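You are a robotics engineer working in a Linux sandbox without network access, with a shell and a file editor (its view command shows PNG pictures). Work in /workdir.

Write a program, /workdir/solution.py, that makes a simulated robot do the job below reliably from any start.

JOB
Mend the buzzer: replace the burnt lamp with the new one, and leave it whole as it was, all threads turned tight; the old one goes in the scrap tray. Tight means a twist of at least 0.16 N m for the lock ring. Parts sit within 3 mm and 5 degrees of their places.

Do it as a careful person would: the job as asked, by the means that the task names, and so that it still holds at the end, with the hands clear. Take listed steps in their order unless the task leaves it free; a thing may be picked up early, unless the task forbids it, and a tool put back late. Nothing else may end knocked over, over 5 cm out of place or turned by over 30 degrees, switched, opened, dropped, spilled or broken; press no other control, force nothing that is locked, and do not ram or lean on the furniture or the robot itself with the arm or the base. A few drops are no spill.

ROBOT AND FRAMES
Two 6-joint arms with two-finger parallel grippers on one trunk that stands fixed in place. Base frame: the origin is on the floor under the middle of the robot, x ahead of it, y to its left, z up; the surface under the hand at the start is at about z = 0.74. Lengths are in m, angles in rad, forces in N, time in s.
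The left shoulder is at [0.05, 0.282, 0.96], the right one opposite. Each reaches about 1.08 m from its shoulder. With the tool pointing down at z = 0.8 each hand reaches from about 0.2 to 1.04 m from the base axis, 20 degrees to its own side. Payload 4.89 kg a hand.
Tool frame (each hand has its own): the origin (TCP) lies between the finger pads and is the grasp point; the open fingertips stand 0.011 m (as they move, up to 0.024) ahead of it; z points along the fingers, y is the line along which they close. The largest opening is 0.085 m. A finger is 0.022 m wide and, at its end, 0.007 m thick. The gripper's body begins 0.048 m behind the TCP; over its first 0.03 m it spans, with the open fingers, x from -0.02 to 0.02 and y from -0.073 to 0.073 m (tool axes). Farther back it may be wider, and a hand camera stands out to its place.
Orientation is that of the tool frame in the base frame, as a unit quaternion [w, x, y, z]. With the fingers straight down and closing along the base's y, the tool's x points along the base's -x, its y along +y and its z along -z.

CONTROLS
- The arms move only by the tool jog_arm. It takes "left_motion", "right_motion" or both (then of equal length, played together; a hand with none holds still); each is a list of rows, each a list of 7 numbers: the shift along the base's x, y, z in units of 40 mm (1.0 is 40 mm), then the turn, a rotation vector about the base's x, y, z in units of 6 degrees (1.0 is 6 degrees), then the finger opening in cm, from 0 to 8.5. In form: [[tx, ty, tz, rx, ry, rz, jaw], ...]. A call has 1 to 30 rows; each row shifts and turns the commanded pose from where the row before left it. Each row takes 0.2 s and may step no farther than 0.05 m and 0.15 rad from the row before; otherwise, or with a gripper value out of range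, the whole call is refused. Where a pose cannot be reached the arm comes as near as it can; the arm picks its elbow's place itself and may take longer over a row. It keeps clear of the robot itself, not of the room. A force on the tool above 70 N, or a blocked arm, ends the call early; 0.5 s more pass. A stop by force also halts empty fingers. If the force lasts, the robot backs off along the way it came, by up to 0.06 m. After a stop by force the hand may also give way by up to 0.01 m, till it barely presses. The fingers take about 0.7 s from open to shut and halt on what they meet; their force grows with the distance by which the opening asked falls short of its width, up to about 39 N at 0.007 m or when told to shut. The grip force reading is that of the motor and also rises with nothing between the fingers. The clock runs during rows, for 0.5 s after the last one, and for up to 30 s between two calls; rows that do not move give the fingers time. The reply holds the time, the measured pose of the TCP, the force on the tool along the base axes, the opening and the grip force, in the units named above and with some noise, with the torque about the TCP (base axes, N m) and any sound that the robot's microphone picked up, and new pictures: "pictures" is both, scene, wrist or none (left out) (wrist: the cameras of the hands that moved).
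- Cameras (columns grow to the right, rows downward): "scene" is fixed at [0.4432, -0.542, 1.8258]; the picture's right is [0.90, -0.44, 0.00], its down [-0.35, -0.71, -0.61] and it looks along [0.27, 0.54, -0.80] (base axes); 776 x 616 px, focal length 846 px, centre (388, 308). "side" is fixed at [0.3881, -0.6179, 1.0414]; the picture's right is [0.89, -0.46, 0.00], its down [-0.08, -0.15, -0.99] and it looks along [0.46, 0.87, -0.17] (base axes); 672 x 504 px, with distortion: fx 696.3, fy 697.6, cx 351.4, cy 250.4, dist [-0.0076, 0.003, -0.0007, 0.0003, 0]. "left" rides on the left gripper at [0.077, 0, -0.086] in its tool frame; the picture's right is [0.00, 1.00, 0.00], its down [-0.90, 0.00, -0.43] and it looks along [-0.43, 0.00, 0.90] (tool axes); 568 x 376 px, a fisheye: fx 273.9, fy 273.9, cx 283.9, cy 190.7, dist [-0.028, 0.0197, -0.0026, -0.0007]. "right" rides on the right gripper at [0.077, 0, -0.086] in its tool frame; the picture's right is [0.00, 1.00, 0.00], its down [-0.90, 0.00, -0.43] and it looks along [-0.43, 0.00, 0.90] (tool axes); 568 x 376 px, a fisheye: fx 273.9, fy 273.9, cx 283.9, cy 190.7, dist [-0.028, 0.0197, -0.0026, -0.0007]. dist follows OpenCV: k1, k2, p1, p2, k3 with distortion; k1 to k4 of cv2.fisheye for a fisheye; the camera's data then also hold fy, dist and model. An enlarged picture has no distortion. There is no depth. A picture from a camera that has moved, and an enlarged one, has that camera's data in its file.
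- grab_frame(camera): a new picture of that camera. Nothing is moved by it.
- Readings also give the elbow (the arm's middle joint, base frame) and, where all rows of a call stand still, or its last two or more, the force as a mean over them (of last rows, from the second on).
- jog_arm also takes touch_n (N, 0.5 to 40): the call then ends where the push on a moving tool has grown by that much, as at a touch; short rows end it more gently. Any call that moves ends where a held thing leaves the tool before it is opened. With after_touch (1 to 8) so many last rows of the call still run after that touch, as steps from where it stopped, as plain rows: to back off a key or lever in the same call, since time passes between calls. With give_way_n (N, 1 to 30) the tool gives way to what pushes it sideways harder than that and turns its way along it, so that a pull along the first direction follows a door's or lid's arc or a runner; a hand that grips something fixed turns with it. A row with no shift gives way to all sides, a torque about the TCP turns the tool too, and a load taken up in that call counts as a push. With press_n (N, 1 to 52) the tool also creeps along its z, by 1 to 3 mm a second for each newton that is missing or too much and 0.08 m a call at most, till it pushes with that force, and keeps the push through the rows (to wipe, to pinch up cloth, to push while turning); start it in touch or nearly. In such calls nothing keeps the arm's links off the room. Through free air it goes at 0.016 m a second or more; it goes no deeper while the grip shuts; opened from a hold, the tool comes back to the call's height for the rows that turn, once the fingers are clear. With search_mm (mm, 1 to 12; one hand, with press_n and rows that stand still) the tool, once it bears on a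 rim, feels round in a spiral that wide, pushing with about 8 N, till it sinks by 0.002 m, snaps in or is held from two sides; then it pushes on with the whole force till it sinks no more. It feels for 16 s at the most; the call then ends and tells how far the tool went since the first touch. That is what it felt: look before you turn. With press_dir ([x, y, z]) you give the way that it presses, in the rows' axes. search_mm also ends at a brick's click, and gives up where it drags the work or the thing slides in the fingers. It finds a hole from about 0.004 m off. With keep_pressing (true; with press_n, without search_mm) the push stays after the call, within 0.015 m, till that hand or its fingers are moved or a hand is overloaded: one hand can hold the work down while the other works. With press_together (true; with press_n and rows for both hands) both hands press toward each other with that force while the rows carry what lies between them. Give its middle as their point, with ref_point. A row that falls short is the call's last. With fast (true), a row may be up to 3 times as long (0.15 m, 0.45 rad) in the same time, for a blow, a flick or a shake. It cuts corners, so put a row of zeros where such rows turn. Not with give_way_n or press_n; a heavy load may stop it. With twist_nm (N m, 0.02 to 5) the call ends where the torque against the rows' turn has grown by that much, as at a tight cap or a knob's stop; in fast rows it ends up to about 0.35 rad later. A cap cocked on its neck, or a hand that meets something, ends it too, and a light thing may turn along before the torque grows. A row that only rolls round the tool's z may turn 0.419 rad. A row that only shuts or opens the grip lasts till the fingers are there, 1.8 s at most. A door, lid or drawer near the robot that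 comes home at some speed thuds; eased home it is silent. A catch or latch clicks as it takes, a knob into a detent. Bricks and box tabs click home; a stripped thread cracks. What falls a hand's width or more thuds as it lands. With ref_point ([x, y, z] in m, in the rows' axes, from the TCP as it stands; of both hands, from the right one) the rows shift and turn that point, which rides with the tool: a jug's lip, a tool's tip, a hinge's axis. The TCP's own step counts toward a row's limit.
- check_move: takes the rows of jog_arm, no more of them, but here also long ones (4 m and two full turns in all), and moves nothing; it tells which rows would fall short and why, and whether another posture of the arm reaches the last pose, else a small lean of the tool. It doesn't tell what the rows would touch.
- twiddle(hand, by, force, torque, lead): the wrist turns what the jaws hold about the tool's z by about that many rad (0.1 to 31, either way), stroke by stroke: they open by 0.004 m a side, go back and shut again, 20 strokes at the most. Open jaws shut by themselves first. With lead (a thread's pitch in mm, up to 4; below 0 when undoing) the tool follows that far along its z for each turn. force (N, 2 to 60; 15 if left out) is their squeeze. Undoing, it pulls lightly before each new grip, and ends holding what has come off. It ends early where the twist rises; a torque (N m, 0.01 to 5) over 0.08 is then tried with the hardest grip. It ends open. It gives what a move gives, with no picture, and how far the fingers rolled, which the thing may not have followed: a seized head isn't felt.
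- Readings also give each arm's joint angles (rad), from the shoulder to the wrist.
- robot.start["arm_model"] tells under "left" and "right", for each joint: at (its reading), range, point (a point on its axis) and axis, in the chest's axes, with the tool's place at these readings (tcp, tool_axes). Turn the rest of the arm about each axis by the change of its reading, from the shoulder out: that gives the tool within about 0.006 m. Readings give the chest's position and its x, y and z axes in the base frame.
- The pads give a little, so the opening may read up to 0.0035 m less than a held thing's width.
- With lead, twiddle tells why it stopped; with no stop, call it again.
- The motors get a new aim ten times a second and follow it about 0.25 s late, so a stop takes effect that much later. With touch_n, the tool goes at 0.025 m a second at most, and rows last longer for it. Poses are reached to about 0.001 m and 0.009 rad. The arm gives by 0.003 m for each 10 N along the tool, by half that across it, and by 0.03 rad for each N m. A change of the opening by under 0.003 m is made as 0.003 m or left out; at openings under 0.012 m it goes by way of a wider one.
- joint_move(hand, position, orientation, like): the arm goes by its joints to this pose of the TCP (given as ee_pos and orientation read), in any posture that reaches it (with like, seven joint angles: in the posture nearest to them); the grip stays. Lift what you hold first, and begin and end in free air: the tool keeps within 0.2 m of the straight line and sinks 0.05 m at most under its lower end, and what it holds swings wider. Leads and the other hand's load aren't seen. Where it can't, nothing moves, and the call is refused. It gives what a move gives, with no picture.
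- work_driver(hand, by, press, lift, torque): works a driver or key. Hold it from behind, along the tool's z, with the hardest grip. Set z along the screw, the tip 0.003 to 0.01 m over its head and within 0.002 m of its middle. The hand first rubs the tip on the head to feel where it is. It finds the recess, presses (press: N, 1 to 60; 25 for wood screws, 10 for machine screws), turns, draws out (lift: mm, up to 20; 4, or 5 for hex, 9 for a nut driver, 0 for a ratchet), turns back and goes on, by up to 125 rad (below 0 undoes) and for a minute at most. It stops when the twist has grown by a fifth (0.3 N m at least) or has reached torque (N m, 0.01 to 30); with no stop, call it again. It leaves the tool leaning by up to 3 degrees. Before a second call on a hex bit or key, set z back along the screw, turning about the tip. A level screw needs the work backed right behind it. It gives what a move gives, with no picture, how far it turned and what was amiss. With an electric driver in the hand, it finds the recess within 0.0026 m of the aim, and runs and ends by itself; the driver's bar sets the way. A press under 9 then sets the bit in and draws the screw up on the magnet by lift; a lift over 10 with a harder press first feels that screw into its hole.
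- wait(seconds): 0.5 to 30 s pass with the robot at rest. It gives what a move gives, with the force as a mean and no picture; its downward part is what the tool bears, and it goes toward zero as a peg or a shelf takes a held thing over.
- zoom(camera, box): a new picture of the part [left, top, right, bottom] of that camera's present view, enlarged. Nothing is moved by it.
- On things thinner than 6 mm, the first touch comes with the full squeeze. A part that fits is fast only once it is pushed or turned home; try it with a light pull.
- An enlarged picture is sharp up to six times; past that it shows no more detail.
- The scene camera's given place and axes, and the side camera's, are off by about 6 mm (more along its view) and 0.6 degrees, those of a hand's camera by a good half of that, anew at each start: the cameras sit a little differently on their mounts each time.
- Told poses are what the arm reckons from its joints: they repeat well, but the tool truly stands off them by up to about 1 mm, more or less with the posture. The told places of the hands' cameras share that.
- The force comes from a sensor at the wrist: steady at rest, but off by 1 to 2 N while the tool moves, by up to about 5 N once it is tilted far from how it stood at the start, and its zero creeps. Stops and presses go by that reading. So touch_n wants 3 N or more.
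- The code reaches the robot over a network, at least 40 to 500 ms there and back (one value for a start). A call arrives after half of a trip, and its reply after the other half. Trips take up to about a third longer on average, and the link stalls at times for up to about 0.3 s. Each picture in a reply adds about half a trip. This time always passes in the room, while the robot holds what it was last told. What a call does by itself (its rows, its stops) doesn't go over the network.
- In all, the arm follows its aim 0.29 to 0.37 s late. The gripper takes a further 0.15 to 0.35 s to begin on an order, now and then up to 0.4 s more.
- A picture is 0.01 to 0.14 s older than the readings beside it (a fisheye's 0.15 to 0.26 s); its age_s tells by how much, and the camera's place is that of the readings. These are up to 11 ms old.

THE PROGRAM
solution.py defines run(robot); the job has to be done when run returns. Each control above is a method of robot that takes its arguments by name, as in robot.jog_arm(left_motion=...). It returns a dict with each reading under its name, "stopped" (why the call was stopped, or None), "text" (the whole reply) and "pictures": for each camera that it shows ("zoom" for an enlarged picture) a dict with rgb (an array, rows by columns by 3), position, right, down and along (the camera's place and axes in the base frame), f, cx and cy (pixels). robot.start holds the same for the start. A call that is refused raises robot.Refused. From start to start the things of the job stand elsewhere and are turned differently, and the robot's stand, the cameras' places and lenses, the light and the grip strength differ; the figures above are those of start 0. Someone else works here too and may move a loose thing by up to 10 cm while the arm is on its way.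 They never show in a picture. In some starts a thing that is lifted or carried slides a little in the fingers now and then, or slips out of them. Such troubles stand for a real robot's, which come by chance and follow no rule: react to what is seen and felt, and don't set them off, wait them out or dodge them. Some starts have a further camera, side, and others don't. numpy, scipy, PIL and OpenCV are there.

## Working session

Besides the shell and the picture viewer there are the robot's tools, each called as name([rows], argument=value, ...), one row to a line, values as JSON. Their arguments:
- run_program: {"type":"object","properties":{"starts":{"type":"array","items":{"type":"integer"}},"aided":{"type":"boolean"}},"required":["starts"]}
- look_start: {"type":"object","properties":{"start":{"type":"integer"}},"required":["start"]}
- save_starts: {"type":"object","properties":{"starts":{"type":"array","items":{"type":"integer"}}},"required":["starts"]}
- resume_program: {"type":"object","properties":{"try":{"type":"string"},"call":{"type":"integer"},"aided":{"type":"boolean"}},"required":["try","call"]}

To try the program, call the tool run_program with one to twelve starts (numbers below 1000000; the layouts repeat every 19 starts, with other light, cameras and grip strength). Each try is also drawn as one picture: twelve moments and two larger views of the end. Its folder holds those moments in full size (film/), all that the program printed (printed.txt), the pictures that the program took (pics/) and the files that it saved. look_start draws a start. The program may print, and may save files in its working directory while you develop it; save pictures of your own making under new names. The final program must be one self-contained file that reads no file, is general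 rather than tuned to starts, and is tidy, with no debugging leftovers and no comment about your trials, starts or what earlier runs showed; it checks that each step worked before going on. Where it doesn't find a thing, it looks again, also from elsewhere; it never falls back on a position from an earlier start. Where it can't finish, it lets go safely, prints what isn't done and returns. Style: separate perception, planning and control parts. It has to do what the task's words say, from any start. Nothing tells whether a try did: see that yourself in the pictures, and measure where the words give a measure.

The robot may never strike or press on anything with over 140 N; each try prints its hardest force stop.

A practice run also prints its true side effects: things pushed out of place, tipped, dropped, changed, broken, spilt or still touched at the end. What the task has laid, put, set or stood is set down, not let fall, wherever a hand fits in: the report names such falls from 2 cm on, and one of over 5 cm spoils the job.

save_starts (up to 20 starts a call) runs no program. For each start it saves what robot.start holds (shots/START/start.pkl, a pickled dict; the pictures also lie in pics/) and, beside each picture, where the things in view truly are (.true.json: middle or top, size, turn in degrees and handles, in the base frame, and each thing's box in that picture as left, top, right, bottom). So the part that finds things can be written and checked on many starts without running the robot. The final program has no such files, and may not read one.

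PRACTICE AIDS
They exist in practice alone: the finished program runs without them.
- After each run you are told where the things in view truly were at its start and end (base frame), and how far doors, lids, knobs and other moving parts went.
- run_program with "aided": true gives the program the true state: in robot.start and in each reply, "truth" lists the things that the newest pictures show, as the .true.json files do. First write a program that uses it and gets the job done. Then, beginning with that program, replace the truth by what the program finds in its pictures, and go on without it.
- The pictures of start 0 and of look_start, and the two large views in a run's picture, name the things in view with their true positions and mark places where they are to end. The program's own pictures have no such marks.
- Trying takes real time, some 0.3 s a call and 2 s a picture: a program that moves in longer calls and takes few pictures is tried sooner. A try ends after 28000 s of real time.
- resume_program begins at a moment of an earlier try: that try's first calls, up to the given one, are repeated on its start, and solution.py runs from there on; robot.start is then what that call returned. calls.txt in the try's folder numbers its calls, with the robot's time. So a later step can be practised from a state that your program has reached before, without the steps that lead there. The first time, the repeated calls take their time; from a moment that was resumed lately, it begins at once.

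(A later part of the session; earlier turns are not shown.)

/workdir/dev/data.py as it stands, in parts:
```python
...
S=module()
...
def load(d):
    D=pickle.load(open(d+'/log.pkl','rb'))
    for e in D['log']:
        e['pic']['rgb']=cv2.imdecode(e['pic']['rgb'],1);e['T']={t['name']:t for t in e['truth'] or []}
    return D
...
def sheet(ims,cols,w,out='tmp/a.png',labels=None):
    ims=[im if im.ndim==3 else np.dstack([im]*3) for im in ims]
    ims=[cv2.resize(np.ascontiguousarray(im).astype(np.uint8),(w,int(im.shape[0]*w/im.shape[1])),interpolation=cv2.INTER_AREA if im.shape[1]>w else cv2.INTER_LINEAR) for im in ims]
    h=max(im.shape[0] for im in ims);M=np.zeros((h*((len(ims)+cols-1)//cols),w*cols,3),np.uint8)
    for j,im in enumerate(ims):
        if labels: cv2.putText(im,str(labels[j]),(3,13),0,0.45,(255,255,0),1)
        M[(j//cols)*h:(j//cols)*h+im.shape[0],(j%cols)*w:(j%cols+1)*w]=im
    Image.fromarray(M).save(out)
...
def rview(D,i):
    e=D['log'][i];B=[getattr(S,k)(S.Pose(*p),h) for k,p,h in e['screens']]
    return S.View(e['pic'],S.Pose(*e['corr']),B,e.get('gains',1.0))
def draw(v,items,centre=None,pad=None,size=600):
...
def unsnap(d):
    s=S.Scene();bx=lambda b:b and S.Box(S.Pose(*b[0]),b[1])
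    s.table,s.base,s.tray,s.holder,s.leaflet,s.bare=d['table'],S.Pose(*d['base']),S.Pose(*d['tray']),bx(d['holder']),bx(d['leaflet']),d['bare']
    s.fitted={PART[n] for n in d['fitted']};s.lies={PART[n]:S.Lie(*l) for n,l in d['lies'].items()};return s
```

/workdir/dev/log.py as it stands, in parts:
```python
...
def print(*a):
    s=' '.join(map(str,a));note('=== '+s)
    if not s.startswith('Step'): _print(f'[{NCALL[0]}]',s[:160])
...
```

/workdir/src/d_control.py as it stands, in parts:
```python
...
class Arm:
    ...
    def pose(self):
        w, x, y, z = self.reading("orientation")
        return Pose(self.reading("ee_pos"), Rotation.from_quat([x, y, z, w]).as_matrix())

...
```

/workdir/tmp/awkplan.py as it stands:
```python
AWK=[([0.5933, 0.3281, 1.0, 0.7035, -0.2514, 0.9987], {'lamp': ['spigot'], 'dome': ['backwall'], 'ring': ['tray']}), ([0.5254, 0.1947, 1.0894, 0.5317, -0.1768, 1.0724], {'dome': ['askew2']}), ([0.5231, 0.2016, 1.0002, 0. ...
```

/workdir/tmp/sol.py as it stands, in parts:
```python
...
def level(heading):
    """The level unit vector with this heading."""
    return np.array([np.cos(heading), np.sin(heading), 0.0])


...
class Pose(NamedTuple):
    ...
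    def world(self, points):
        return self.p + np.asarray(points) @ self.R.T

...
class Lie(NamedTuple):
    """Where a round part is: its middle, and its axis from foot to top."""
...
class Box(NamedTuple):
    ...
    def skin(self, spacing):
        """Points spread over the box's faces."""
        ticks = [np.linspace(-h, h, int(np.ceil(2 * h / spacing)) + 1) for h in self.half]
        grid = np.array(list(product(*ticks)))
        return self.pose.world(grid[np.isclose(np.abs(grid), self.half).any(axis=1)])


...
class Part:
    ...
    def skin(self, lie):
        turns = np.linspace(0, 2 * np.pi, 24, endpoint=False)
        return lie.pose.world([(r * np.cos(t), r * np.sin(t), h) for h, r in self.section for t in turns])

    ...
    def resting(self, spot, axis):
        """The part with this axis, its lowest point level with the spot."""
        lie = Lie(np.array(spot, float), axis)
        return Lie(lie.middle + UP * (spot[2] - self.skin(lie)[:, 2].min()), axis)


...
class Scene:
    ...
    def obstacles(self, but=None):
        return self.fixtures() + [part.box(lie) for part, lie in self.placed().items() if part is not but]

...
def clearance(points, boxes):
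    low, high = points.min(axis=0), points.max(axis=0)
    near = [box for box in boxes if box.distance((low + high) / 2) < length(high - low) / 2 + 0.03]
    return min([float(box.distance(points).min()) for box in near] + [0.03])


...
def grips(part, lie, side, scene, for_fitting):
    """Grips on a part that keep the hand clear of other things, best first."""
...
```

```bash
cd /workdir && cat src/b3_parts.py; cat dev/awk.py dev/mkawk.py dev/log.py; ls runs | tail -30
```

```text
# ---- round parts --------------------------------------------------------------

GRAIN = 0.0002          # cell of a part's cross-section picture
SWEEP_STEP = 0.002


@lru_cache(maxsize=None)
def solid(part):
    """A picture of half the part's cross-section, a little shrunk: [height, radius]."""
    corners = np.round((part.section + [part.height / 2, 0])[:, ::-1] / GRAIN).astype(np.int32) + [0, 2]
    mask = np.zeros(corners.max(axis=0)[::-1] + 3, np.uint8)
    return cv2.erode(cv2.fillPoly(mask, [corners], 1), disc(2)) > 0


def hides_itself(part, points, eye):
    """Whether the part stands between the eye and its own points, all in its frame."""
    steps = np.arange(0.001, np.hypot(part.height, 2 * part.radius), 0.001)
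    along = points[:, None] + unit(eye - points)[:, None] * steps[:, None]
    mask = solid(part)
    rows = np.clip(np.round((along[..., 2] + part.height / 2) / GRAIN).astype(int) + 2, 0, mask.shape[0] - 1)
    columns = np.minimum(np.round(np.hypot(along[..., 0], along[..., 1]) / GRAIN).astype(int), mask.shape[1] - 1)
    return mask[rows, columns].any(axis=1)


def around(heights, radii, turns):
    return np.column_stack(np.broadcast_arrays(radii * np.cos(turns), radii * np.sin(turns), heights))


def contour(part, lie, eye, spacing):
    """Points along the lines that the eye sees of the part, and those lines' directions."""
    frame = lie.pose
    eye = frame.local(eye)
    out, bearing = np.hypot(eye[0], eye[1]), heading_of(eye)
    ends = np.roll(part.section, -1, axis=0)
    normals = unit(ends - part.section) * [1, -1]  # outward, as (radial, axial)
    points, directions = [], []
    for k, ((h, r), (end_h, end_r)) in enumerate(zip(part.section, ends)):
        if r > 0:
            turns = np.linspace(-np.pi, np.pi, int(2 * np.pi * r / spacing), endpoint=False)
            before, after = (radial * (out * np.cos(turns) - r) + axial * (eye[2] - h) > 0
                             for radial, axial in (normals[k - 1], normals[k]))
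            turns = turns[(before | after) if part.sharp[k] else (before != after)] + bearing
            points.append(around(h, r, turns))
            directions.append(around(0, 1, turns + np.pi / 2))
        radial, axial = normals[k]
        lean = radial * r - axial * (eye[2] - h)
        if r + end_r > 0 and abs(lean) < abs(radial) * out:
            count = max(1, round(np.hypot(end_h - h, end_r - r) / spacing))
            shares = (np.arange(count) + 0.5) / count
            for turn in bearing + np.arccos(lean / (radial * out)) * np.array([1, -1]):
                points.append(around(h + shares * (end_h - h), r + shares * (end_r - r), turn))
                directions.append(around(np.full(count, end_h - h), end_r - r, turn))
    points, directions = np.vstack(points), unit(np.vstack(directions))
    seen = ~hides_itself(part, points, eye)
    return frame.world(points[seen]), directions[seen] @ frame.R.T


def marks_seen(part, lie, eye):
    """{colour: points of the part that the eye should see in that colour}."""
    frame, found = lie.pose, {}
    eye = frame.local(eye)
    for h, r, colour in part.marks:
        points = around(h, r, heading_of(eye) + np.array([-0.8, -0.4, 0, 0.4, 0.8]))
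        found.setdefault(colour, []).extend(frame.world(points[~hides_itself(part, points, eye)]))
    return {colour: np.array(points) for colour, points in found.items() if points}


class Edges:
    """The edges and telling colours of one view near a place."""

    TURNS = 8
    FAINT, CLEAR = 0.012, 0.035     # change of log brightness per pixel

    def __init__(self, view, near, shaded=False):
        self.view = view
        self.scale = view.focal[0] / length(near - view.pose.p)  # pixels per metre
        self.image = cv2.GaussianBlur(np.log(view.rgb.astype(np.float32) + 25), (0, 0), 1.3)
        right, down = (cv2.Sobel(self.image, -1, k, 1 - k, scale=1 / 8) for k in (1, 0))
        slopes = np.array([np.linalg.norm(right * np.cos(turn) + down * np.sin(turn), axis=2)
                           for turn in np.arange(self.TURNS) * np.pi / self.TURNS])
        across = self.strength(slopes - 1.5 * np.roll(slopes, self.TURNS // 2, axis=0))
        spread = 0.0008 * self.scale
        self.nearby = np.array([cv2.GaussianBlur(cv2.dilate(layer, disc(spread)), (0, 0), spread / 1.5)
                                for layer in across.astype(np.float32)])
        rgb = cv2.GaussianBlur(view.rgb, (0, 0), 1.5)
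        dark, plain = rgb.max(axis=2) < 80, np.ptp(logs(rgb), axis=2) < 0.55
        white = (plain | dark) if shaded else (plain & ~dark)
        self.colours = {"red": is_red(rgb), "brass": is_brass(rgb), "white": white, "black": dark}

    def strength(self, slopes):
        return np.clip((slopes - self.FAINT) / (self.CLEAR - self.FAINT), 0, 1)

    def lines(self, part, lie, spacing):
        """The part's contour in plain view: (points, their pixels, the normals there)."""
        points, directions = contour(part, lie, self.view.pose.p, spacing)
        seen = self.view.shows(points)
        points, directions = points[seen], directions[seen]
        pixels = self.view.pixels(points)
        return points, pixels, unit(self.view.pixels(points + 0.0005 * directions) - pixels) @ [[0, 1], [-1, 0]]

    def _cells(self, points):
        pixels = np.clip(np.round(self.view.pixels(points) - PIXEL_MIDDLE), 0, self.view.size - 1).astype(int)
        return pixels[..., 1], pixels[..., 0]

    def colour_hits(self, part, lie, shifts):
        """For each telling colour, (hits at each shift, places tried)."""
        hits = {}
        for colour, points in marks_seen(part, lie, self.view.pose.p).items():
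            points = points[self.view.shows(points)]
            hits[colour] = self.colours[colour][self._cells(points + shifts[:, None])].sum(axis=1), len(points)
        return hits

    def edge_hits(self, part, lie, shifts):
        """(edges near the contour at each shift, places tried)."""
        points, _, normals = self.lines(part, lie, part.radius / 5)
        turns = np.round(np.arctan2(normals[:, 1], normals[:, 0]) * self.TURNS / np.pi).astype(int) % self.TURNS
        return self.nearby[(turns, *self._cells(points + shifts[:, None]))].sum(axis=1), len(points)

    def nearest(self, pixels, normals, reach):
        """The likeliest edge along each normal: (its offset in pixels, how clear it is)."""
        reach = max(2.5, reach * self.scale)
        steps = np.arange(-int(reach) - 2, int(reach) + 3)
        along = normals @ [[0, 1], [-1, 0]]
        strips = np.mean([sample(self.image, (pixels + aside * along)[:, None] + normals[:, None] * steps[:, None])
                          for aside in (-2, 0, 2)], axis=0)
        slopes = np.linalg.norm(strips[:, 2:] - strips[:, :-2], axis=2) / 2
        left, middle, right = slopes[:, :-2], slopes[:, 1:-1], slopes[:, 2:]
        offsets = steps[2:-2] + 0.5 * (right - left) / np.maximum(2 * middle - left - right, 1e-6)
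        peaks = np.where((middle >= left) & (middle > right), middle, 0)
        best = np.arange(len(pixels)), np.argmax(np.sqrt(peaks) * np.exp(-(steps[2:-2] / reach) ** 2), axis=1)
        return np.clip(offsets[best], -reach, reach), self.strength(peaks[best])

    def edge_share(self, part, lie):
        """How much of the contour lies on edges. Lines that coincide count once; a mostly hidden part scores low."""
        spacing = part.radius / 12
        _, pixels, normals = self.lines(part, lie, spacing)
        if not len(pixels):
            return 0.0
        offsets, clear = self.nearest(pixels, normals, 0.0006)
        gaps = np.linalg.norm(pixels[:, None] - pixels, axis=2) / (0.6 * spacing * self.scale)
        weights = 1 / np.exp(-gaps ** 2).sum(axis=1)
        shown = len(pixels) / len(contour(part, lie, self.view.pose.p, spacing)[0])
        hits = weights @ (clear * np.exp(-(offsets / (0.0004 * self.scale)) ** 2))
        return hits / (weights.sum() + 10) * min(1.0, 2 * shown)


def colour_share(part, lie, sights, shifts):
    """At each shift, how much of the part's least present colour is where it should be."""
    totals = {}
    for sight in sights:
        for colour, (hits, tried) in sight.colour_hits(part, lie, shifts).items():
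            totals[colour] = totals.get(colour, 0) + np.append(hits, tried)
    shares = [total[:-1] / total[-1] for total in totals.values() if total[-1] > 2]
    return np.min(shares, axis=0) if shares else np.full(len(shifts), 0.5 if part.marks else 1.0)


def sweep(part, lie, sights, shifts):
    """The best of the shifted lies, and its rough score."""
    hits, tried = zip(*(sight.edge_hits(part, lie, shifts) for sight in sights))
    scores = sum(hits) / (sum(tried) + 10) * (0.3 + np.minimum(colour_share(part, lie, sights, shifts), 0.7))
    return scores.max(), Lie(lie.middle + shifts[scores.argmax()], lie.axis)


def refine(part, lie, sights, normal, play):
    """Draw the lie onto the edges. It leaves the plane across the normal only by about play."""
    frame = axes_around(normal)
    stiffness = 1 / np.array([0.01, 0.01, play, play / 0.02, play / 0.02, 0.5])
    gone = np.zeros(6)
    for reach in (0.002, 0.002, 0.0015, 0.0015, 0.001, 0.001, 0.0007, 0.0007, 0.0005, 0.0005):
        rows, wanted = [np.diag(stiffness)], [-stiffness * gone]
        for sight in sights:
            points, pixels, normals = sight.lines(part, lie, part.radius / 12)
            if len(points):
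                offsets, clear = sight.nearest(pixels, normals, reach)
                motions = [*frame.T, *(np.cross(axis, points - lie.middle) for axis in frame.T)]
                slopes = np.column_stack([np.sum((sight.view.pixels(points + 1e-5 * motion) - pixels) * normals, axis=1)
                                          for motion in motions]) / 1e-5
                noise = reach * sight.scale
                weights = np.sqrt(clear / (1 + (2.5 * offsets / noise) ** 2)) / noise
                rows.append(slopes * weights[:, None])
                wanted.append(offsets * weights)
        step = np.linalg.lstsq(np.vstack(rows), np.concatenate(wanted), rcond=None)[0]
        gone += step
        lie = Lie(lie.middle + frame @ step[:3], rotation(frame @ step[3:]) @ lie.axis)
    return lie


def agreement(part, lie, sights):
    """How well all the pictures bear out the lie, from 0 to 1."""
    edges = np.prod([sight.edge_share(part, lie) for sight in sights]) ** (1 / len(sights))
    return edges * min(1.0, 0.2 + 2 * colour_share(part, lie, sights, np.zeros((1, 3)))[0])


def fit(part, lie, sights, normal, play):
    """The lie drawn onto the edges, as (agreement, lie)."""
    lie = refine(part, lie, sights, normal, play)
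    return agreement(part, lie, sights), lie


def match(part, sights, trials, normal, play, count=5):
    """The best fit among (lie, shifts) trials."""
    rough = sorted((sweep(part, lie, sights, shifts) for lie, shifts in trials), key=lambda found: -found[0])
    return max((fit(part, lie, sights, normal, play) for _, lie in rough[:count]), key=lambda found: found[0])


def likelier(usual, unusual):
    """The usual fit, unless the other is clearly better."""
    return unusual if unusual[0] > usual[0] + 0.08 else usual


def plane_shifts(normal, reach):
    ticks = np.arange(-round(reach / SWEEP_STEP), round(reach / SWEEP_STEP) + 1) * SWEEP_STEP
    return np.array([(a, b, 0) for a in ticks for b in ticks if np.hypot(a, b) <= reach]) @ axes_around(normal).T


def axes_tilted(tilts):
    for tilt in tilts:
        for heading in np.linspace(0, 2 * np.pi, max(1, round(30 * np.sin(tilt))), endpoint=False):
            yield UP * np.cos(tilt) + level(heading) * np.sin(tilt)


def levelled(part, score, lie):
    """The match with its tilt set right where the part plainly rests in one of its usual ways."""
    tilt = min(part.rests, key=lambda rest: abs(rest - lie.tilt))
    if abs(tilt - lie.tilt) < 6 * DEG:
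        lie = Lie(lie.middle, UP * np.cos(tilt) + level(heading_of(lie.axis)) * np.sin(tilt))
    return score, lie


def lowered(part, axes, spot, reach, scene):
    """For each axis, the trial of the part let down onto whatever is there round the spot."""
    cell = SWEEP_STEP / 2
    half = int((reach + part.radius + part.height) / cell)
    grid = spot + cell * np.moveaxis(np.mgrid[-half:half + 1, -half:half + 1, :1], 0, -1)[:, :, 0]
    floor = cv2.erode(scene.floor_under(grid, with_parts=True), disc(2))
    shifts = plane_shifts(UP, reach)
    for axis in axes:
        skin = part.skin(Lie(np.zeros(3), axis))
        cells = np.round((skin[:, :2] + shifts[:, None, :2]) / cell).astype(int) + half
        heights = np.max(floor[cells[..., 0], cells[..., 1]] - skin[:, 2], axis=1)
        middle = np.array([*spot[:2], np.median(heights)])
        yield Lie(middle, axis), shifts + np.outer(heights - middle[2], UP)


def match_loose(part, views, spot, reach, scene):
    """The part within reach of the spot, resting in one of its usual ways or leaning on something."""
    sights = [Edges(view, spot) for view in views]
    resting = match(part, sights, lowered(part, axes_tilted(part.rests), spot, reach, scene), UP, 0.002)
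    if resting[0] < 0.55:
        axes = axes_tilted(np.arange(0, 181, 15) * DEG)
        resting = likelier(resting, match(part, sights, lowered(part, axes, spot, reach, scene), UP, 0.01, count=10))
    return levelled(part, *resting)


def match_near(part, views, lie, reach):
    """The part where it is believed to be, give or take a small slide and turn."""
    sights = [Edges(view, lie.middle) for view in views]
    turns = np.array([0, -12, 12, -24, 24] if np.sin(lie.tilt) > 0.3 else [0]) * DEG
    trials = [(Lie(lie.middle, rotation(UP * turn) @ lie.axis), plane_shifts(UP, reach)) for turn in turns]
    fits = fit(part, lie, sights, UP, 0.0005), match(part, sights, trials, UP, 0.0005)
    return levelled(part, *max(fits, key=lambda found: found[0]))


def match_held(part, views, lie, tool):
    """The part in the shade of the fingers, where it may have slid or swung."""
    sights = [Edges(view, lie.middle, shaded=True) for view in views]
    closing, pinch = tool.R[:, 1], lie.middle + lie.axis * part.holds[0].height
    swings = [rotation(closing * swing) for swing in np.arange(-48, 49, 8) * DEG]
    shifts = plane_shifts(closing, 0.012)
    trials = [(Lie(pinch + swing @ (lie.middle - pinch), swing @ lie.axis), shifts) for swing in swings]
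    return likelier(fit(part, lie, sights, closing, 0.0005), match(part, sights, trials, closing, 0.0005))


# ---- practice only: set parts down in awkward places, then let the job find and use them ----
def _take(r,part,want=lambda g:True,arms=None):
    global grips
    g0=grips;grips=lambda *a:[g for g in g0(*a) if want(g)]
    try: return r.hands.take(part,arms or r.place.nearest_first(r.scene.lies[part].middle),False)[0]
    finally: grips=g0
def _set(r,arm,poses):
    for pose in poses:
        if r.place.try_travel(arm,pose.shifted(UP*0.07),then=[pose]):break
    else: raise Setback('AWK no place')
    arm.feel(pose.shifted(-UP*0.003),4);part=arm.load.part;lie=settled(arm.load,arm.pose,r.scene)
    arm.release(arm.load.released);r.scene.note(part,lie);arm.withdraw(UP*0.07)
def _quarter(r,part,target):
    lie=r.scene.lies[part];ok=lambda load:[p for p in pitches_for(load,target*DEG) if abs(p)<53*DEG]
    arm=_take(r,part,lambda g:ok(held(part,lie,g.pose,g.width)) and g.width>0.03 and abs(g.pose.R[:,1]@lie.axis)<.5)
    _set(r,arm,(pose for spot in free_spots(r.scene,arm.pose.p) for _,pose in placings(arm.load,spot,ok(arm.load),arm.side,r.scene.obstacles())[:2]))
def _spot(r,part,where):
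    s=r.scene;R=part.radius
    if where=='corner':return s.base.world([-0.038,-0.052,0])
    if where=='farcorner':return s.base.world([0.038,0.052,0])
    if where=='byneck':return s.base.world([-0.026-R,0,0])
    if where=='wall':return s.base.world([-0.0615-R,0.01,-0.038])
    if where=='backwall':return s.base.world([0.0615+R,0.01,-0.038])
    if where=='tray':return s.tray.world([0,-0.03,0.004])
    if where=='rim':return s.tray.world([0,-0.07,0.028])
    if where=='holder':return s.holder.pose.world([0,0,0.008])
    if where=='holderedge':return s.holder.pose.world([-0.035,0,0.008])
    if where=='leaflet':return np.array([*s.leaflet.pose.world([-s.leaflet.half[0]-R,0,-s.leaflet.half[2]])[:2],s.table])
    if where=='right':return np.array([0.62,-0.36,s.table])
    if where=='spigot':return s.base.world([0.002,0.0,0.018])
    if where=='neckedge':return s.base.world([-0.012-R,0.0,0.018])
    if where=='baseedge':return s.base.world([-0.064,0.03,0])
    if where=='askew2':return np.array([*s.base.world([-0.018,0.01,0])[:2],s.summit()-(0.0 if part is DOME else 0.002)])
    if where=='askew':return np.array([*s.base.world([0.003,0.008,0])[:2],s.summit()-(0.022 if part is DOME else 0.004)])
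    if where=='neck':return np.array([*s.base.p[:2],s.base.p[2]+0.015])
def _put(r,part,where,arm=None):
    spot=_spot(r,part,where)
    arm=arm or _take(r,part,lambda g:g.pose.R[2,2]<-0.99 and g.width==part.width,r.place.nearest_first(spot))
    load=arm.load;opts=[]
    for yaw in np.arange(-150,181,30)*DEG:
        ax=tool_axes(yaw,0 if part.width>.02 else resting_pitches(load)[0]);pose=Pose(spot-ax@load.lie.middle,ax)
        pose=pose.shifted(UP*(spot[2]-hand_points(pose,load.width,load)[:,2].min()))
        P=hand_points(pose,load.released,load);room=clearance(P[P[:,2]>spot[2]+0.006],r.scene.obstacles())
        opts+=[(strain(pose,arm.side)+300*max(0,0.003-room),pose)]*(room>0)
    _set(r,arm,[p for _,p in sorted(opts,key=lambda o:o[0])])
def _mischief(r,part,plan):
    print('AWK',part.name,plan)
    for what in plan:
        if isinstance(what,int):
            _quarter(r,part,what)
        else:_put(r,part,what)
        r.scene.note_lost(part,r.scene.lies[part].middle)
        T=TRUTH.get(part.name,{});print('AWK ->',T.get('centre'),T.get('tilt'))
        r.eyes.take_stock()
_PLAN={}
def _hook(name,part):
    f=getattr(Repair,name)
    def g(self):
        if not _PLAN:
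            st=self.place.link.robot.start;key=np.r_[st['left_ee_pos'],st['right_ee_pos']]
            _PLAN.update(min(AWK,key=lambda a:length(key-a[0]))[1],on=1)
        plan=_PLAN.pop(part.name.split()[-1] if part is not OLD_LAMP else 'old',None)
        return _mischief(self,part,plan) if plan else f(self)
    setattr(Repair,name,g)
_hook('insert_lamp',NEW_LAMP);_hook('put_on_dome',DOME);_hook('put_on_ring',RING);_hook('press_lamp_home',OLD_LAMP)
MOST_SETBACKS=7
import pickle,sys
# mkawk.py "{1000:dict(...),...}"
P=eval(sys.argv[1]);out=[]
for n,p in P.items():
    s=pickle.load(open(f'/workdir/shots/{n}/start.pkl','rb'));out.append(([*s['left_ee_pos'],*s['right_ee_pos']],p))
open('/workdir/tmp/awkplan.py','w').write(f'AWK={out!r}\n');print(list(P))


# ---- development logging ----
import pickle as _pk, sys as _sys, time as _time, traceback as _tb
np.set_printoptions(precision=4,suppress=True,linewidth=170)
LOG=[];TRUTH={};TRACE=[];NCALL=[0];MATCH=[];LINK=[None]
def _stack():
    f=_sys._getframe(2);names=[]
    while f:
        n=f.f_code.co_name
        if n in('run','_run'):break
        if not n.startswith(('_','<')) and n not in('call','play'): names.append(n)
        f=f.f_back
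    return '/'.join(names[::-1])
def note(s): TRACE.append(s)
_call=Link.call
def _logged(self,control,**a):
    LINK[0]=self;tag=_stack();NCALL[0]+=1
    try: r=_call(self,control,**a)
    except Setback as e: note(f'{NCALL[0]} {tag} REFUSED {e}');raise
    moved=[]
    for t in r.get('truth') or []:
        o=TRUTH.get(t['name']);TRUTH[t['name']]=t
        if 'centre' in t and (o is None or length(np.subtract(o['centre'],t['centre']))>0.0005 or abs(o.get('tilt',0)-t.get('tilt',0))>1 or (t['name']=='buzzer base' and o['yaw']!=t['yaw'])):
            moved.append(f"{t['name']}{t['centre']}y{t.get('yaw')}t{t.get('tilt')}")
    n='left' if ('left_motion' in a or a.get('hand')=='left' or a.get('camera')=='left') else 'right'
    rd=self.readings
    if control in('jog_arm','twiddle','wait'):
        w,x,y,z=rd[n+'_orientation'];R=Rotation.from_quat([x,y,z,w]).as_matrix();lean,yaw=lean_and_yaw(R,0)
        heard=[l for l in r['text'].split('\n') if l.startswith(('heard','fingers rolled'))]
        note(f"{NCALL[0]} t={r['time']} {tag} {n[0].upper()} p={rd[n+'_ee_pos']} yaw={yaw/DEG:.0f} lean={length(lean)/DEG:.0f} F={rd[n+'_force']} Tz={rd[n+'_torque'][2]} w={rd[n+'_gripper_width']} g={rd[n+'_grasp_force']}"+(f" STOP[{r['stopped'][:90]}]" if r['stopped'] else '')+(f' {heard}' if heard else '')+(' >> '+' '.join(moved) if moved else ''))
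    elif control=='check_move':
        k=n+' hand would fall short'
        if k in r: note(f"{NCALL[0]} {tag} SHORT {str(r[k])[:150]}")
    else:
        p=dict(r['pictures'][a['camera'] if control=='grab_frame' else 'zoom']);p['rgb']=cv2.imencode('.png',p['rgb'])[1]
        rd={k:v for k,v in self.readings.items() if k.startswith(('left','right','time'))}
        LOG.append(dict(n=NCALL[0],tag=tag,cam=a['camera'],kind=control,pic=p,readings=rd,truth=r.get('truth')))
        note(f"{NCALL[0]} {tag} pic#{len(LOG)-1}"+(' >> '+' '.join(moved) if moved else ''))
    return r
Link.call=_logged
_view=Lens.view
def _lview(self,picture,screens):
    v=_view(self,picture,screens);v.index=len(LOG)-1
    LOG[-1]['corr']=tuple(self.correction);LOG[-1]['gains']=self.gains;LOG[-1]['screens']=[(type(b).__name__,tuple(b.pose),b.half) for b in screens];return v
Lens.view=_lview
def _snap(s):
    bx=lambda b:b and (tuple(b.pose),b.half)
    return dict(table=s.table,base=tuple(s.base),tray=tuple(s.tray),holder=bx(s.holder),leaflet=bx(s.leaflet),bare=s.bare,fitted=[p.name for p in s.fitted],lies={p.name:tuple(l) for p,l in s.lies.items()})
def _wrapmatch(name):
    f=globals()[name]
    def g(part,views,*a,**k):
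        t0=_time.process_time();q,lie=f(part,views,*a,**k);T=TRUTH.get(part.name)
        err=f" err={((lie.middle-T['centre'])*1000).round(1)} truetilt={T['tilt']}" if T else ''
        b=a[0];bel=f" vs believed {((lie.middle-b.middle)*1000).round(1)} {angle_between(lie.axis,b.axis)/DEG:.1f}deg" if isinstance(b,Lie) else ''
        note(f"    {name} {part.name} pics{[v.index for v in views]} q={q:.2f} at {lie.middle} tilt={lie.tilt/DEG:.0f} head={heading_of(lie.axis)/DEG:.0f}{bel}{err} ({_time.process_time()-t0:.1f}s)")
        MATCH.append(dict(kind=name,part=part.name,pics=[v.index for v in views],q=q,lie=tuple(lie),arg=tuple(b),truth=T,tag=_stack(),more=(a[1],_snap(a[2])) if name=='match_loose' else None));return q,lie
    globals()[name]=g
for _n in [n for n in list(globals()) if n.startswith('match_')]:_wrapmatch(_n)
_fit=fit_base
def fit_base(s,g,c,calibrate):
    r=_fit(s,g,c,calibrate);T=TRUTH.get('buzzer base')
    note(f"    fit_base {[len(x) for _,x in s]} {r[0].p} yaw={heading_of(r[0].R[:,0])/DEG:.1f} misfit={r[2]:.2f}"+(f" err={((r[0].p-T['centre'])[:2]*1000).round(1)}" if T else ''));return r
_share=tray_share
def tray_share(*a):
    r=_share(*a);note(f'    tray_share {r:.2f}');return r
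_strays=Chart.find_strays
def _fs(self,k):
    r=_strays(self,k);note(f'    strays {[(*s[:2].round(3).tolist(),int(a*1e6)) for s,a in r]}');return r
Chart.find_strays=_fs
_print=print
def print(*a):
    s=' '.join(map(str,a));note('=== '+s)
    if not s.startswith('Step'): _print(f'[{NCALL[0]}]',s[:160])
_run=run
def run(robot):
    t0=_time.process_time()
    try: _run(robot)
    except Exception: print(_tb.format_exc()[-150:]);note(_tb.format_exc())
    finally:
        _print('calls',NCALL[0],'pics',len(LOG),'cpu',round(_time.process_time()-t0),'t',LINK[0] and LINK[0].readings['time'])
        open('trace.txt','w').write('\n'.join(TRACE)+'\n')
        st={k:v for k,v in robot.start.items() if k!='pictures'};st['pictures']={k:robot.start['pictures'][k] for k in('left','right')}
        _pk.dump(dict(start=st,log=LOG,match=MATCH),open('log.pkl','wb'))
027_start24
027_start26
027_start27
027_start29
027_start30
027_start6
028_start1000
028_start1001
028_start1002
028_start1003
028_start1004
028_start1005
028_start1006
028_start1007
028_start1008
028_start1009
028_start1010
028_start1011
029_start1002
029_start1009
029_start1012
029_start1013
029_start1014
029_start1015
029_start1016
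029_start1017
029_start1018
029_start1019
029_start1020
029_start1021
```

```bash
cd /workdir && grep -n "STOP\[" runs/029_start1009/trace.txt | grep -v "touch" | head; grep -n "70 N\|force" runs/029_start1009/trace.txt | head -5 | cut -c1-400; echo; grep "===" runs/029_start1015/trace.txt | head -30; cat dev/data.py dev/ed.py
```

```text
65:87 t=155.9 take_off_ring/reach_for_ring/brace/feel L p=[0.6925, 0.0732, 0.8026] yaw=-90 lean=44 F=[-0.6, -0.5, 1.6] Tz=0.08 w=0.0 g=32.8 STOP[stopped in row 7 (left hand): the force on the tool changed by as much as was asked; the c]
72:94 t=175.9 take_off_ring/feel R p=[0.735, 0.0, 0.8085] yaw=135 lean=0 F=[-0.6, 2.6, -2.6] Tz=-0.05 w=0.0596 g=43.9 STOP[stopped in row 3 (right hand): the force on the tool changed by as much as was asked; the ]
77:99 t=189.8 take_off_ring/feel R p=[0.7354, -0.0003, 0.8081] yaw=135 lean=0 F=[0.7, 1.2, -1.2] Tz=0.01 w=0.0575 g=44.5 STOP[stopped in row 5 (right hand): the force on the tool changed by as much as was asked; the ]
82:104 t=203.6 take_off_ring/feel R p=[0.7354, -0.0002, 0.8076] yaw=135 lean=0 F=[0.7, 0.1, -2.2] Tz=0.01 w=0.0596 g=44.6 STOP[stopped in row 4 (right hand): the force on the tool changed by as much as was asked; the ]
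88:110 t=219.0 take_off_ring/feel R p=[0.7355, -0.0004, 0.8074] yaw=135 lean=0 F=[1.1, -0.1, -0.9] Tz=0.01 w=0.0575 g=43.9 STOP[stopped in row 4 (right hand): the force on the tool changed by as much as was asked; the ]
93:115 t=232.8 take_off_ring/feel R p=[0.7351, -0.0002, 0.8064] yaw=135 lean=0 F=[-3.2, 0.8, 0.0] Tz=0.01 w=0.0596 g=44.6 STOP[stopped in row 4 (right hand): the force on the tool changed by as much as was asked; the ]
98:120 t=246.7 take_off_ring/feel R p=[0.7352, -0.0, 0.8079] yaw=135 lean=0 F=[-2.9, 1.8, -1.6] Tz=0.04 w=0.0575 g=44.2 STOP[stopped in row 4 (right hand): the force on the tool changed by as much as was asked; the ]
103:125 t=260.4 take_off_ring/feel R p=[0.7353, 0.0, 0.8074] yaw=135 lean=0 F=[0.7, 0.9, -1.8] Tz=0.02 w=0.0596 g=44.4 STOP[stopped in row 4 (right hand): the force on the tool changed by as much as was asked; the ]
109:131 t=275.7 take_off_ring/feel R p=[0.7354, -0.0003, 0.8075] yaw=135 lean=0 F=[-0.2, 0.5, -2.9] Tz=-0.03 w=0.0575 g=44.8 STOP[stopped in row 4 (right hand): the force on the tool changed by as much as was asked; the ]
119:143 t=309.6 take_off_ring/park/lay_down/feel R p=[0.5793, -0.05, 0.7598] yaw=-0 lean=0 F=[0.1, 0.4, 0.1] Tz=0.0 w=0.0596 g=44.6 STOP[stopped in row 9 (right hand): the force on the tool changed by as much as was asked; the ] >> lock ring[0.578, -0.05, 0.749]y-90.0t0
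65:87 t=155.9 take_off_ring/reach_for_ring/brace/feel L p=[0.6925, 0.0732, 0.8026] yaw=-90 lean=44 F=[-0.6, -0.5, 1.6] Tz=0.08 w=0.0 g=32.8 STOP[stopped in row 7 (left hand): the force on the tool changed by as much as was asked; the c]
72:94 t=175.9 take_off_ring/feel R p=[0.735, 0.0, 0.8085] yaw=135 lean=0 F=[-0.6, 2.6, -2.6] Tz=-0.05 w=0.0596 g=43.9 STOP[stopped in row 3 (right hand): the force on the tool changed by as much as was asked; the ]
77:99 t=189.8 take_off_ring/feel R p=[0.7354, -0.0003, 0.8081] yaw=135 lean=0 F=[0.7, 1.2, -1.2] Tz=0.01 w=0.0575 g=44.5 STOP[stopped in row 5 (right hand): the force on the tool changed by as much as was asked; the ]
82:104 t=203.6 take_off_ring/feel R p=[0.7354, -0.0002, 0.8076] yaw=135 lean=0 F=[0.7, 0.1, -2.2] Tz=0.01 w=0.0596 g=44.6 STOP[stopped in row 4 (right hand): the force on the tool changed by as much as was asked; the ]
88:110 t=219.0 take_off_ring/feel R p=[0.7355, -0.0004, 0.8074] yaw=135 lean=0 F=[1.1, -0.1, -0.9] Tz=0.01 w=0.0575 g=43.9 STOP[stopped in row 4 (right hand): the force on the tool changed by as much as was asked; the ]

=== Step: take the lock ring off
=== Step: take the dome off
=== Step: put the burnt lamp in the tray
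=== Step: put the new lamp in
=== AWK new lamp ['backwall']
=== Setback: AWK no place
=== Step: put the new lamp in
=== Step: press the new lamp home
=== Step: put the dome on
=== AWK red dome ['baseedge']
=== AWK -> [0.76, 0.228, 0.762] 96
=== Step: put the dome on
=== Setback: no hand can get at the red dome
=== Step: put the dome on
=== Setback: no hand can get at the red dome
=== Step: put the dome on
=== Setback: no hand can get at the red dome
=== Step: put the dome on
=== Setback: no hand can get at the red dome
=== Step: put the dome on
=== Setback: no hand can get at the red dome
=== Step: put the dome on
=== Setback: no hand can get at the red dome
=== Not done: put the burnt lamp in the tray; put the dome on; put the lock ring on; turn the lock ring tight; check the work and clear the hands
import sys,pickle,glob,os,types
import numpy as np,cv2
from PIL import Image
def module():
    fs=sorted(glob.glob('/workdir/src/*.py'))
    m=types.ModuleType('sol');sys.modules['sol']=m
    src=''.join(open(f).read() for f in fs);open('/workdir/tmp/sol.py','w').write(src)
    exec(compile(src,'/workdir/tmp/sol.py','exec'),m.__dict__);return m
S=module()
np.set_printoptions(precision=4,suppress=True,linewidth=170)
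def tool(rd,n):
    w,x,y,z=rd[n+'_orientation'];return S.Pose(np.array(rd[n+'_ee_pos']),S.Rotation.from_quat([x,y,z,w]).as_matrix())
def screens(rd):
    B=[]
    for n in('left','right'): B+=S.finger_boxes(tool(rd,n),rd[n+'_gripper_width'])+S.body_boxes(tool(rd,n))
    return B
def load(d):
    D=pickle.load(open(d+'/log.pkl','rb'))
    for e in D['log']:
        e['pic']['rgb']=cv2.imdecode(e['pic']['rgb'],1);e['T']={t['name']:t for t in e['truth'] or []}
    return D
def view(e,corr=None):
    return S.View(e['pic'],corr or S.ORIGIN,screens(e['readings']))
def sheet(ims,cols,w,out='tmp/a.png',labels=None):
    ims=[im if im.ndim==3 else np.dstack([im]*3) for im in ims]
    ims=[cv2.resize(np.ascontiguousarray(im).astype(np.uint8),(w,int(im.shape[0]*w/im.shape[1])),interpolation=cv2.INTER_AREA if im.shape[1]>w else cv2.INTER_LINEAR) for im in ims]
    h=max(im.shape[0] for im in ims);M=np.zeros((h*((len(ims)+cols-1)//cols),w*cols,3),np.uint8)
    for j,im in enumerate(ims):
        if labels: cv2.putText(im,str(labels[j]),(3,13),0,0.45,(255,255,0),1)
        M[(j//cols)*h:(j//cols)*h+im.shape[0],(j%cols)*w:(j%cols+1)*w]=im
    Image.fromarray(M).save(out)
def calib(D,cam):
    es=[e for e in D['log'] if e['tag']=='calib' and e['cam']==cam]
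    b=[e['T']['buzzer base']['centre'] for e in es if 'buzzer base' in e['T']][0]
    g=S.Pose(np.array([b[0],b[1],0.778]),np.eye(3))
    vs=[view(e) for e in es]
    for v in vs:v.screens.append(S.DOME.box(S.Lie(g.p+[0,0,0.033],S.UP)))
    return S.fit_base([(v,S.find_screws(v,g,0.03)) for v in vs],g,S.ORIGIN,True)
def overlay(v,part,lie,pad=None,col=(255,0,255),sp=None):
    im=v.rgb.copy();P,_=S.contour(part,lie,v.pose.p,sp or part.radius/12);P=P[v.shows(P)];px=v.pixels(P)
    k=1
    if pad and len(px):
        c=v.pixels(lie.middle);h=int(pad*v.focal[0]/S.length(lie.middle-v.pose.p));k=600/(2*h)
        M=np.array([[k,0,300-k*c[0]],[0,k,300-k*c[1]]]);im=cv2.warpAffine(im,M,(600,600),flags=cv2.INTER_CUBIC);px=(px-S.PIXEL_MIDDLE)*k+M[:,2]
    for u in px: cv2.circle(im,tuple(int(round(x*16)) for x in u),20,col,-1,cv2.LINE_AA,4)
    return im
PART={p.name:p for p in S.PARTS}
def rview(D,i):
    e=D['log'][i];B=[getattr(S,k)(S.Pose(*p),h) for k,p,h in e['screens']]
    return S.View(e['pic'],S.Pose(*e['corr']),B,e.get('gains',1.0))
def draw(v,items,centre=None,pad=None,size=600):
    im=v.rgb.copy();M=np.array([[1.,0,0],[0,1,0]]);k=1
    if pad:
        c=v.pixels(centre);h=pad*v.focal[0]/S.length(centre-v.pose.p);k=size/(2*h)
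        M=np.array([[k,0,size/2-k*c[0]],[0,k,size/2-k*c[1]]]);im=cv2.warpAffine(im,M,(size,size),flags=cv2.INTER_CUBIC)
    for part,lie,col in items:
        P,_=S.contour(part,lie,v.pose.p,part.radius/12);px=v.pixels(P[v.shows(P)])
        for u in (px-S.PIXEL_MIDDLE)*k+M[:,2]: cv2.circle(im,tuple(int(round(x*16)) for x in u),20,col,-1,cv2.LINE_AA,4)
    return im
def unsnap(d):
    s=S.Scene();bx=lambda b:b and S.Box(S.Pose(*b[0]),b[1])
    s.table,s.base,s.tray,s.holder,s.leaflet,s.bare=d['table'],S.Pose(*d['base']),S.Pose(*d['tray']),bx(d['holder']),bx(d['leaflet']),d['bare']
    s.fitted={PART[n] for n in d['fitted']};s.lies={PART[n]:S.Lie(*l) for n,l in d['lies'].items()};return s
def sub(path, old, new, count=1):
    path='/workdir/src/'+path if '/' not in path else path
    s=open(path).read()
    assert s.count(old)>=1, (path, old)
    assert count!=1 or s.count(old)==1, (path, old, s.count(old))
    open(path,'w').write(s.replace(old,new))
def between(path, start, end, new):
    path='/workdir/src/'+path if '/' not in path else path
    s=open(path).read()
    assert s.count(start)==1,(start,s.count(start))
    a=s.index(start);b=s.index(end,a+len(start)) if end else len(s)
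    open(path,'w').write(s[:a]+new+s[b:])
```

```bash
cd /workdir && grep -n "STOP\[" runs/029_start1009/trace.txt | grep -v "as much as was asked" | cut -c1-330; grep -n "match_loose red dome" runs/029_start1015/trace.txt | head -3; python3 - <<'E'
import sys;sys.path.insert(0,'dev')
from data import *
D=load('runs/029_start1015')
ms=[m for m in D['match'] if m['kind']=='match_loose' and m['part']=='red dome']
m=[m for m in ms if m['q']>.4][0]
sc=unsnap(m['more'][1]);lie=S.Lie(*m['lie']);print(lie,sc.base,sc.tray)
ims=[draw(rview(D,i),[(S.DOME,lie,(255,0,255))]) for i in m['pics']]
i=m['pics'][0]
ims+=[D['log'][k]['pic']['rgb'] for k in range(i-6,i) if D['log'][k]['kind']=='grab_frame'][:4]
sheet(ims,3,520)
E
```

```text
182:204 t=450.8 g/feel L p=[0.7318, 0.0, 0.8216] yaw=-0 lean=0 F=[-0.3, -0.2, 1.2] Tz=0.01 w=0.0147 g=45.3 STOP[stopped in row 20 (left hand): the force on the tool passed its limit at 70 N (the reading] >> new lamp[0.737, 0.0, 0.806]y89.0t90
502:544 t=1282.4 screw_ring_down/screw R p=[0.7357, -0.0006, 0.8064] yaw=97 lean=0 F=[3.1, -0.1, -0.7] Tz=-0.55 w=0.0575 g=17.1 STOP[stopped in row 7 (right hand): the torque grew by the amount asked; the commanded pose is ] >> lock ring[0.735, 0.0, 0.789]y-129.0t0
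267:    match_loose red dome pics[48, 49] q=0.70 at [0.7593 0.2277 0.762 ] tilt=96 head=-21 err=[-0.7 -0.3 -0. ] truetilt=96 (1.4s)
287:    match_loose red dome pics[55, 56] q=0.69 at [0.7592 0.2275 0.7631] tilt=96 head=-21 err=[-0.8 -0.5  1.1] truetilt=96 (1.4s)
397:    match_loose red dome pics[98, 99] q=0.72 at [0.7593 0.228  0.7612] tilt=96 head=-21 err=[-0.7 -0.  -0.8] truetilt=96 (1.3s)
Lie(middle=array([0.7593, 0.2277, 0.762 ]), axis=array([ 0.9282, -0.3572, -0.1045])) Pose(p=array([0.7848, 0.0496, 0.7779]), R=array([[ 1.    ,  0.0036,  0.    ],
       [-0.0036,  1.    ,  0.    ],
       [ 0.    ,  0.    ,  1.    ]])) Pose(p=array([0.8183, 0.271 , 0.7399]), R=array([[ 0.8944, -0.4472,  0.    ],
       [ 0.4472,  0.8944,  0.    ],
       [ 0.    ,  0.    ,  1.    ]]))
```

View /workdir/tmp/a.png

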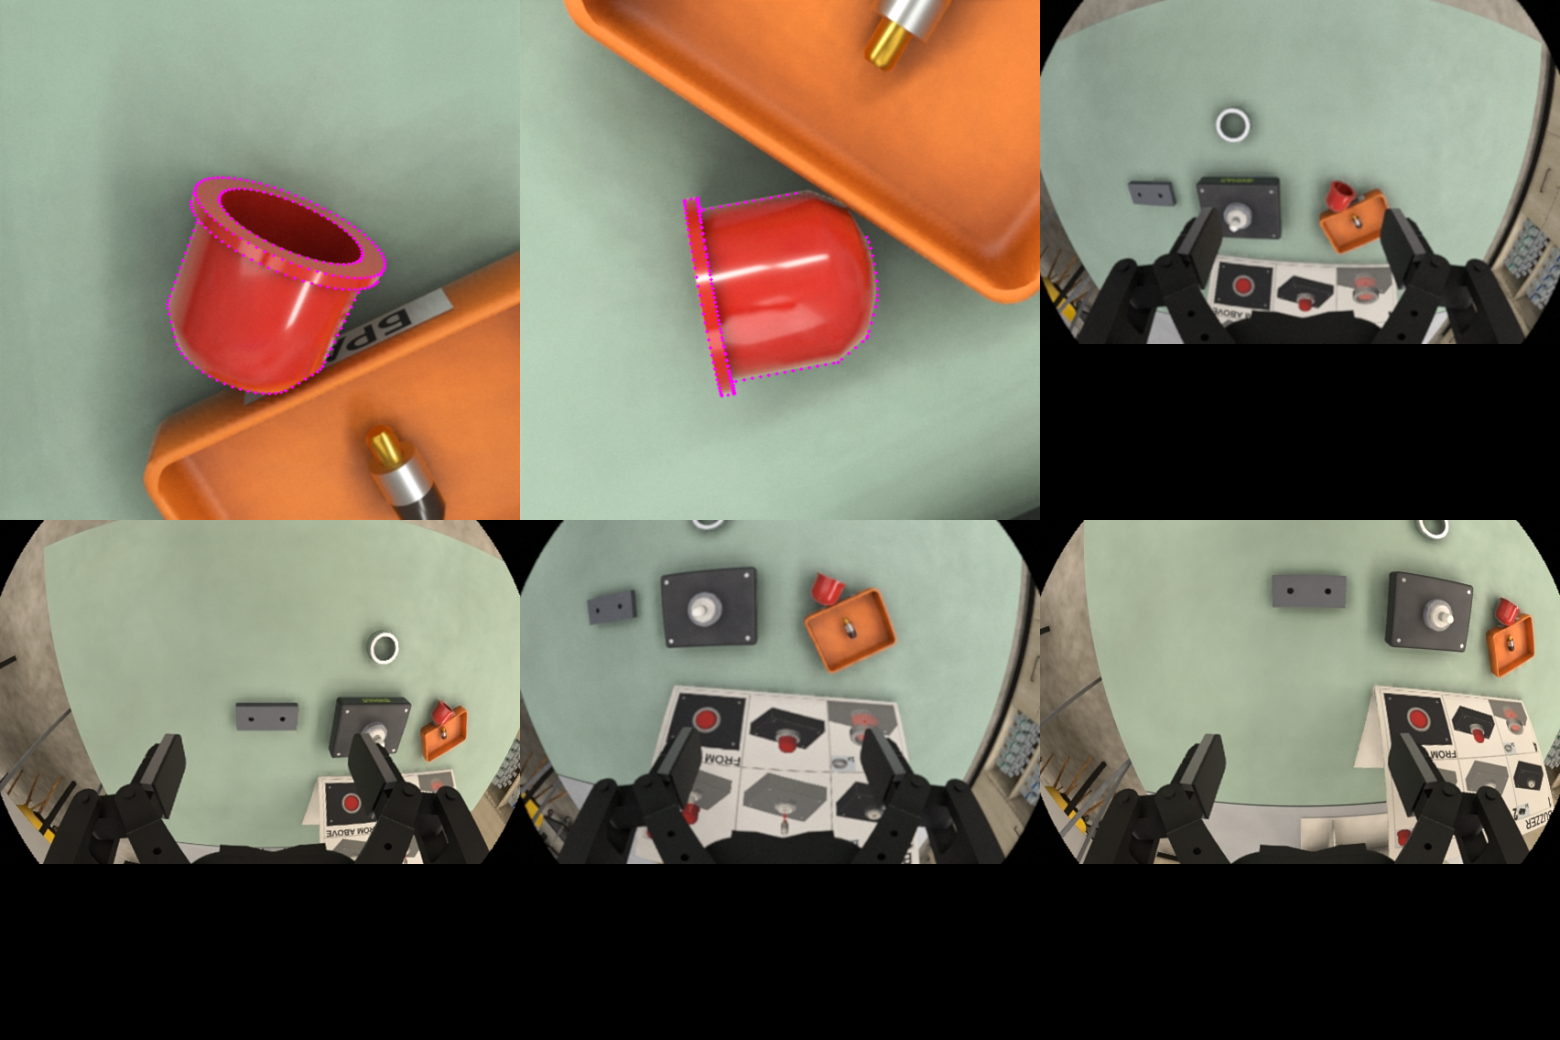

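```bash
cd /workdir && nproc && cat > dev/t_walls.py <<'E'
import sys;sys.path.insert(0,'/workdir/dev')
from data import *
from multiprocessing import Pool
import collections
def scenes():
    out=[]
    f='/workdir/tmp/scenes.pkl'
    if not os.path.exists(f):
        for d in sorted(glob.glob('/workdir/runs/02[89]_*')):
            if not os.path.exists(d+'/log.pkl'):continue
            D=pickle.load(open(d+'/log.pkl','rb'));out.append([m for m in D['match'] if m['kind']=='match_loose'][0]['more'][1])
        pickle.dump(out,open(f,'wb'))
    return pickle.load(open(f,'rb'))
SC=scenes()
def case(seed):
    r=np.random.default_rng(seed);sc=unsnap(SC[seed%len(SC)]);sc.lies={};sc.fitted={S.NEW_LAMP}
    part,tilt=[(S.DOME,0),(S.DOME,96),(S.DOME,96),(S.RING,0),(S.RING,90),(S.NEW_LAMP,90),(S.NEW_LAMP,90)][seed%7]
    if part is S.NEW_LAMP: sc.fitted=set()
    while True:
        what=r.choice(['base','tray','holder','leaflet'],p=[.45,.3,.15,.1])
        if what=='holder' and sc.holder is None: continue
        c={'base':sc.base.p,'tray':sc.tray.p,'holder':sc.holder and sc.holder.pose.p,'leaflet':sc.leaflet.pose.world([-sc.leaflet.half[0],r.uniform(-.18,.18),-sc.leaflet.half[2]])}[what]
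        d=S.level(r.uniform(0,6.28) if what!='leaflet' else np.pi);ax=S.UP*np.cos(tilt*S.DEG)+S.level(r.uniform(0,6.28))*np.sin(tilt*S.DEG)
        B=sc.obstacles();ok=None
        for s in np.arange(0.14 if what!='leaflet' else .05,0,-0.0005):
            lie=part.resting([*(c+d*s)[:2],sc.table],ax)
            if S.clearance(part.skin(lie),B)<0.0002:break
            ok=lie
        if ok is not None:return sc,part,tilt,what,ok
def one(seed):
    sc,part,tilt,what,lie=case(seed)
    G=[g for side in(1,-1) for g in S.grips(part,lie,side,sc,False)]
    extra=0
    if not G and hasattr(S,'nudges'): extra=sum(len(S.nudges(part,lie,side,sc)) for side in (1,-1))
    return seed,part.name,tilt,what,len(G),extra
if __name__=='__main__':
    R=Pool(os.cpu_count()).map(one,range(int(sys.argv[1])))
    C=collections.defaultdict(lambda:[0,0,0])
    for s,n,t,w,k,e in R:C[n,t,str(w)][0]+=1;C[n,t,str(w)][1]+=k==0;C[n,t,str(w)][2]+=k+e==0
    for k in sorted(C):print(k,C[k])
    print([s for s,n,t,w,k,e in R if k+e==0])
E
time OMP_NUM_THREADS=1 python3 dev/t_walls.py 700
```

```text
2
('lock ring', 0, 'base') [41, 0, 0]
('lock ring', 0, 'holder') [18, 0, 0]
('lock ring', 0, 'leaflet') [13, 0, 0]
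('lock ring', 0, 'tray') [28, 0, 0]
('lock ring', 90, 'base') [43, 3, 3]
('lock ring', 90, 'holder') [13, 0, 0]
('lock ring', 90, 'leaflet') [12, 1, 1]
('lock ring', 90, 'tray') [32, 0, 0]
('new lamp', 90, 'base') [88, 26, 26]
('new lamp', 90, 'holder') [29, 8, 8]
('new lamp', 90, 'leaflet') [24, 6, 6]
('new lamp', 90, 'tray') [59, 11, 11]
('red dome', 0, 'base') [43, 1, 1]
('red dome', 0, 'holder') [15, 0, 0]
('red dome', 0, 'leaflet') [9, 0, 0]
('red dome', 0, 'tray') [33, 0, 0]
('red dome', 96, 'base') [83, 1, 1]
('red dome', 96, 'holder') [27, 0, 0]
('red dome', 96, 'leaflet') [24, 2, 2]
('red dome', 96, 'tray') [66, 0, 0]
[4, 5, 19, 26, 41, 47, 48, 51, 60, 69, 111, 117, 125, 131, 138, 146, 159, 167, 187, 193, 208, 216, 229, 250, 251, 257, 258, 279, 286, 292, 299, 328, 330, 334, 355, 357, 362, 377, 390, 391, 397, 404, 431, 432, 433, 453, 467, 482, 502, 517, 531, 538, 552, 565, 573, 594, 625, 656, 670]
real	4m34.089s
user	8m55.121s
sys	0m0.559s
```

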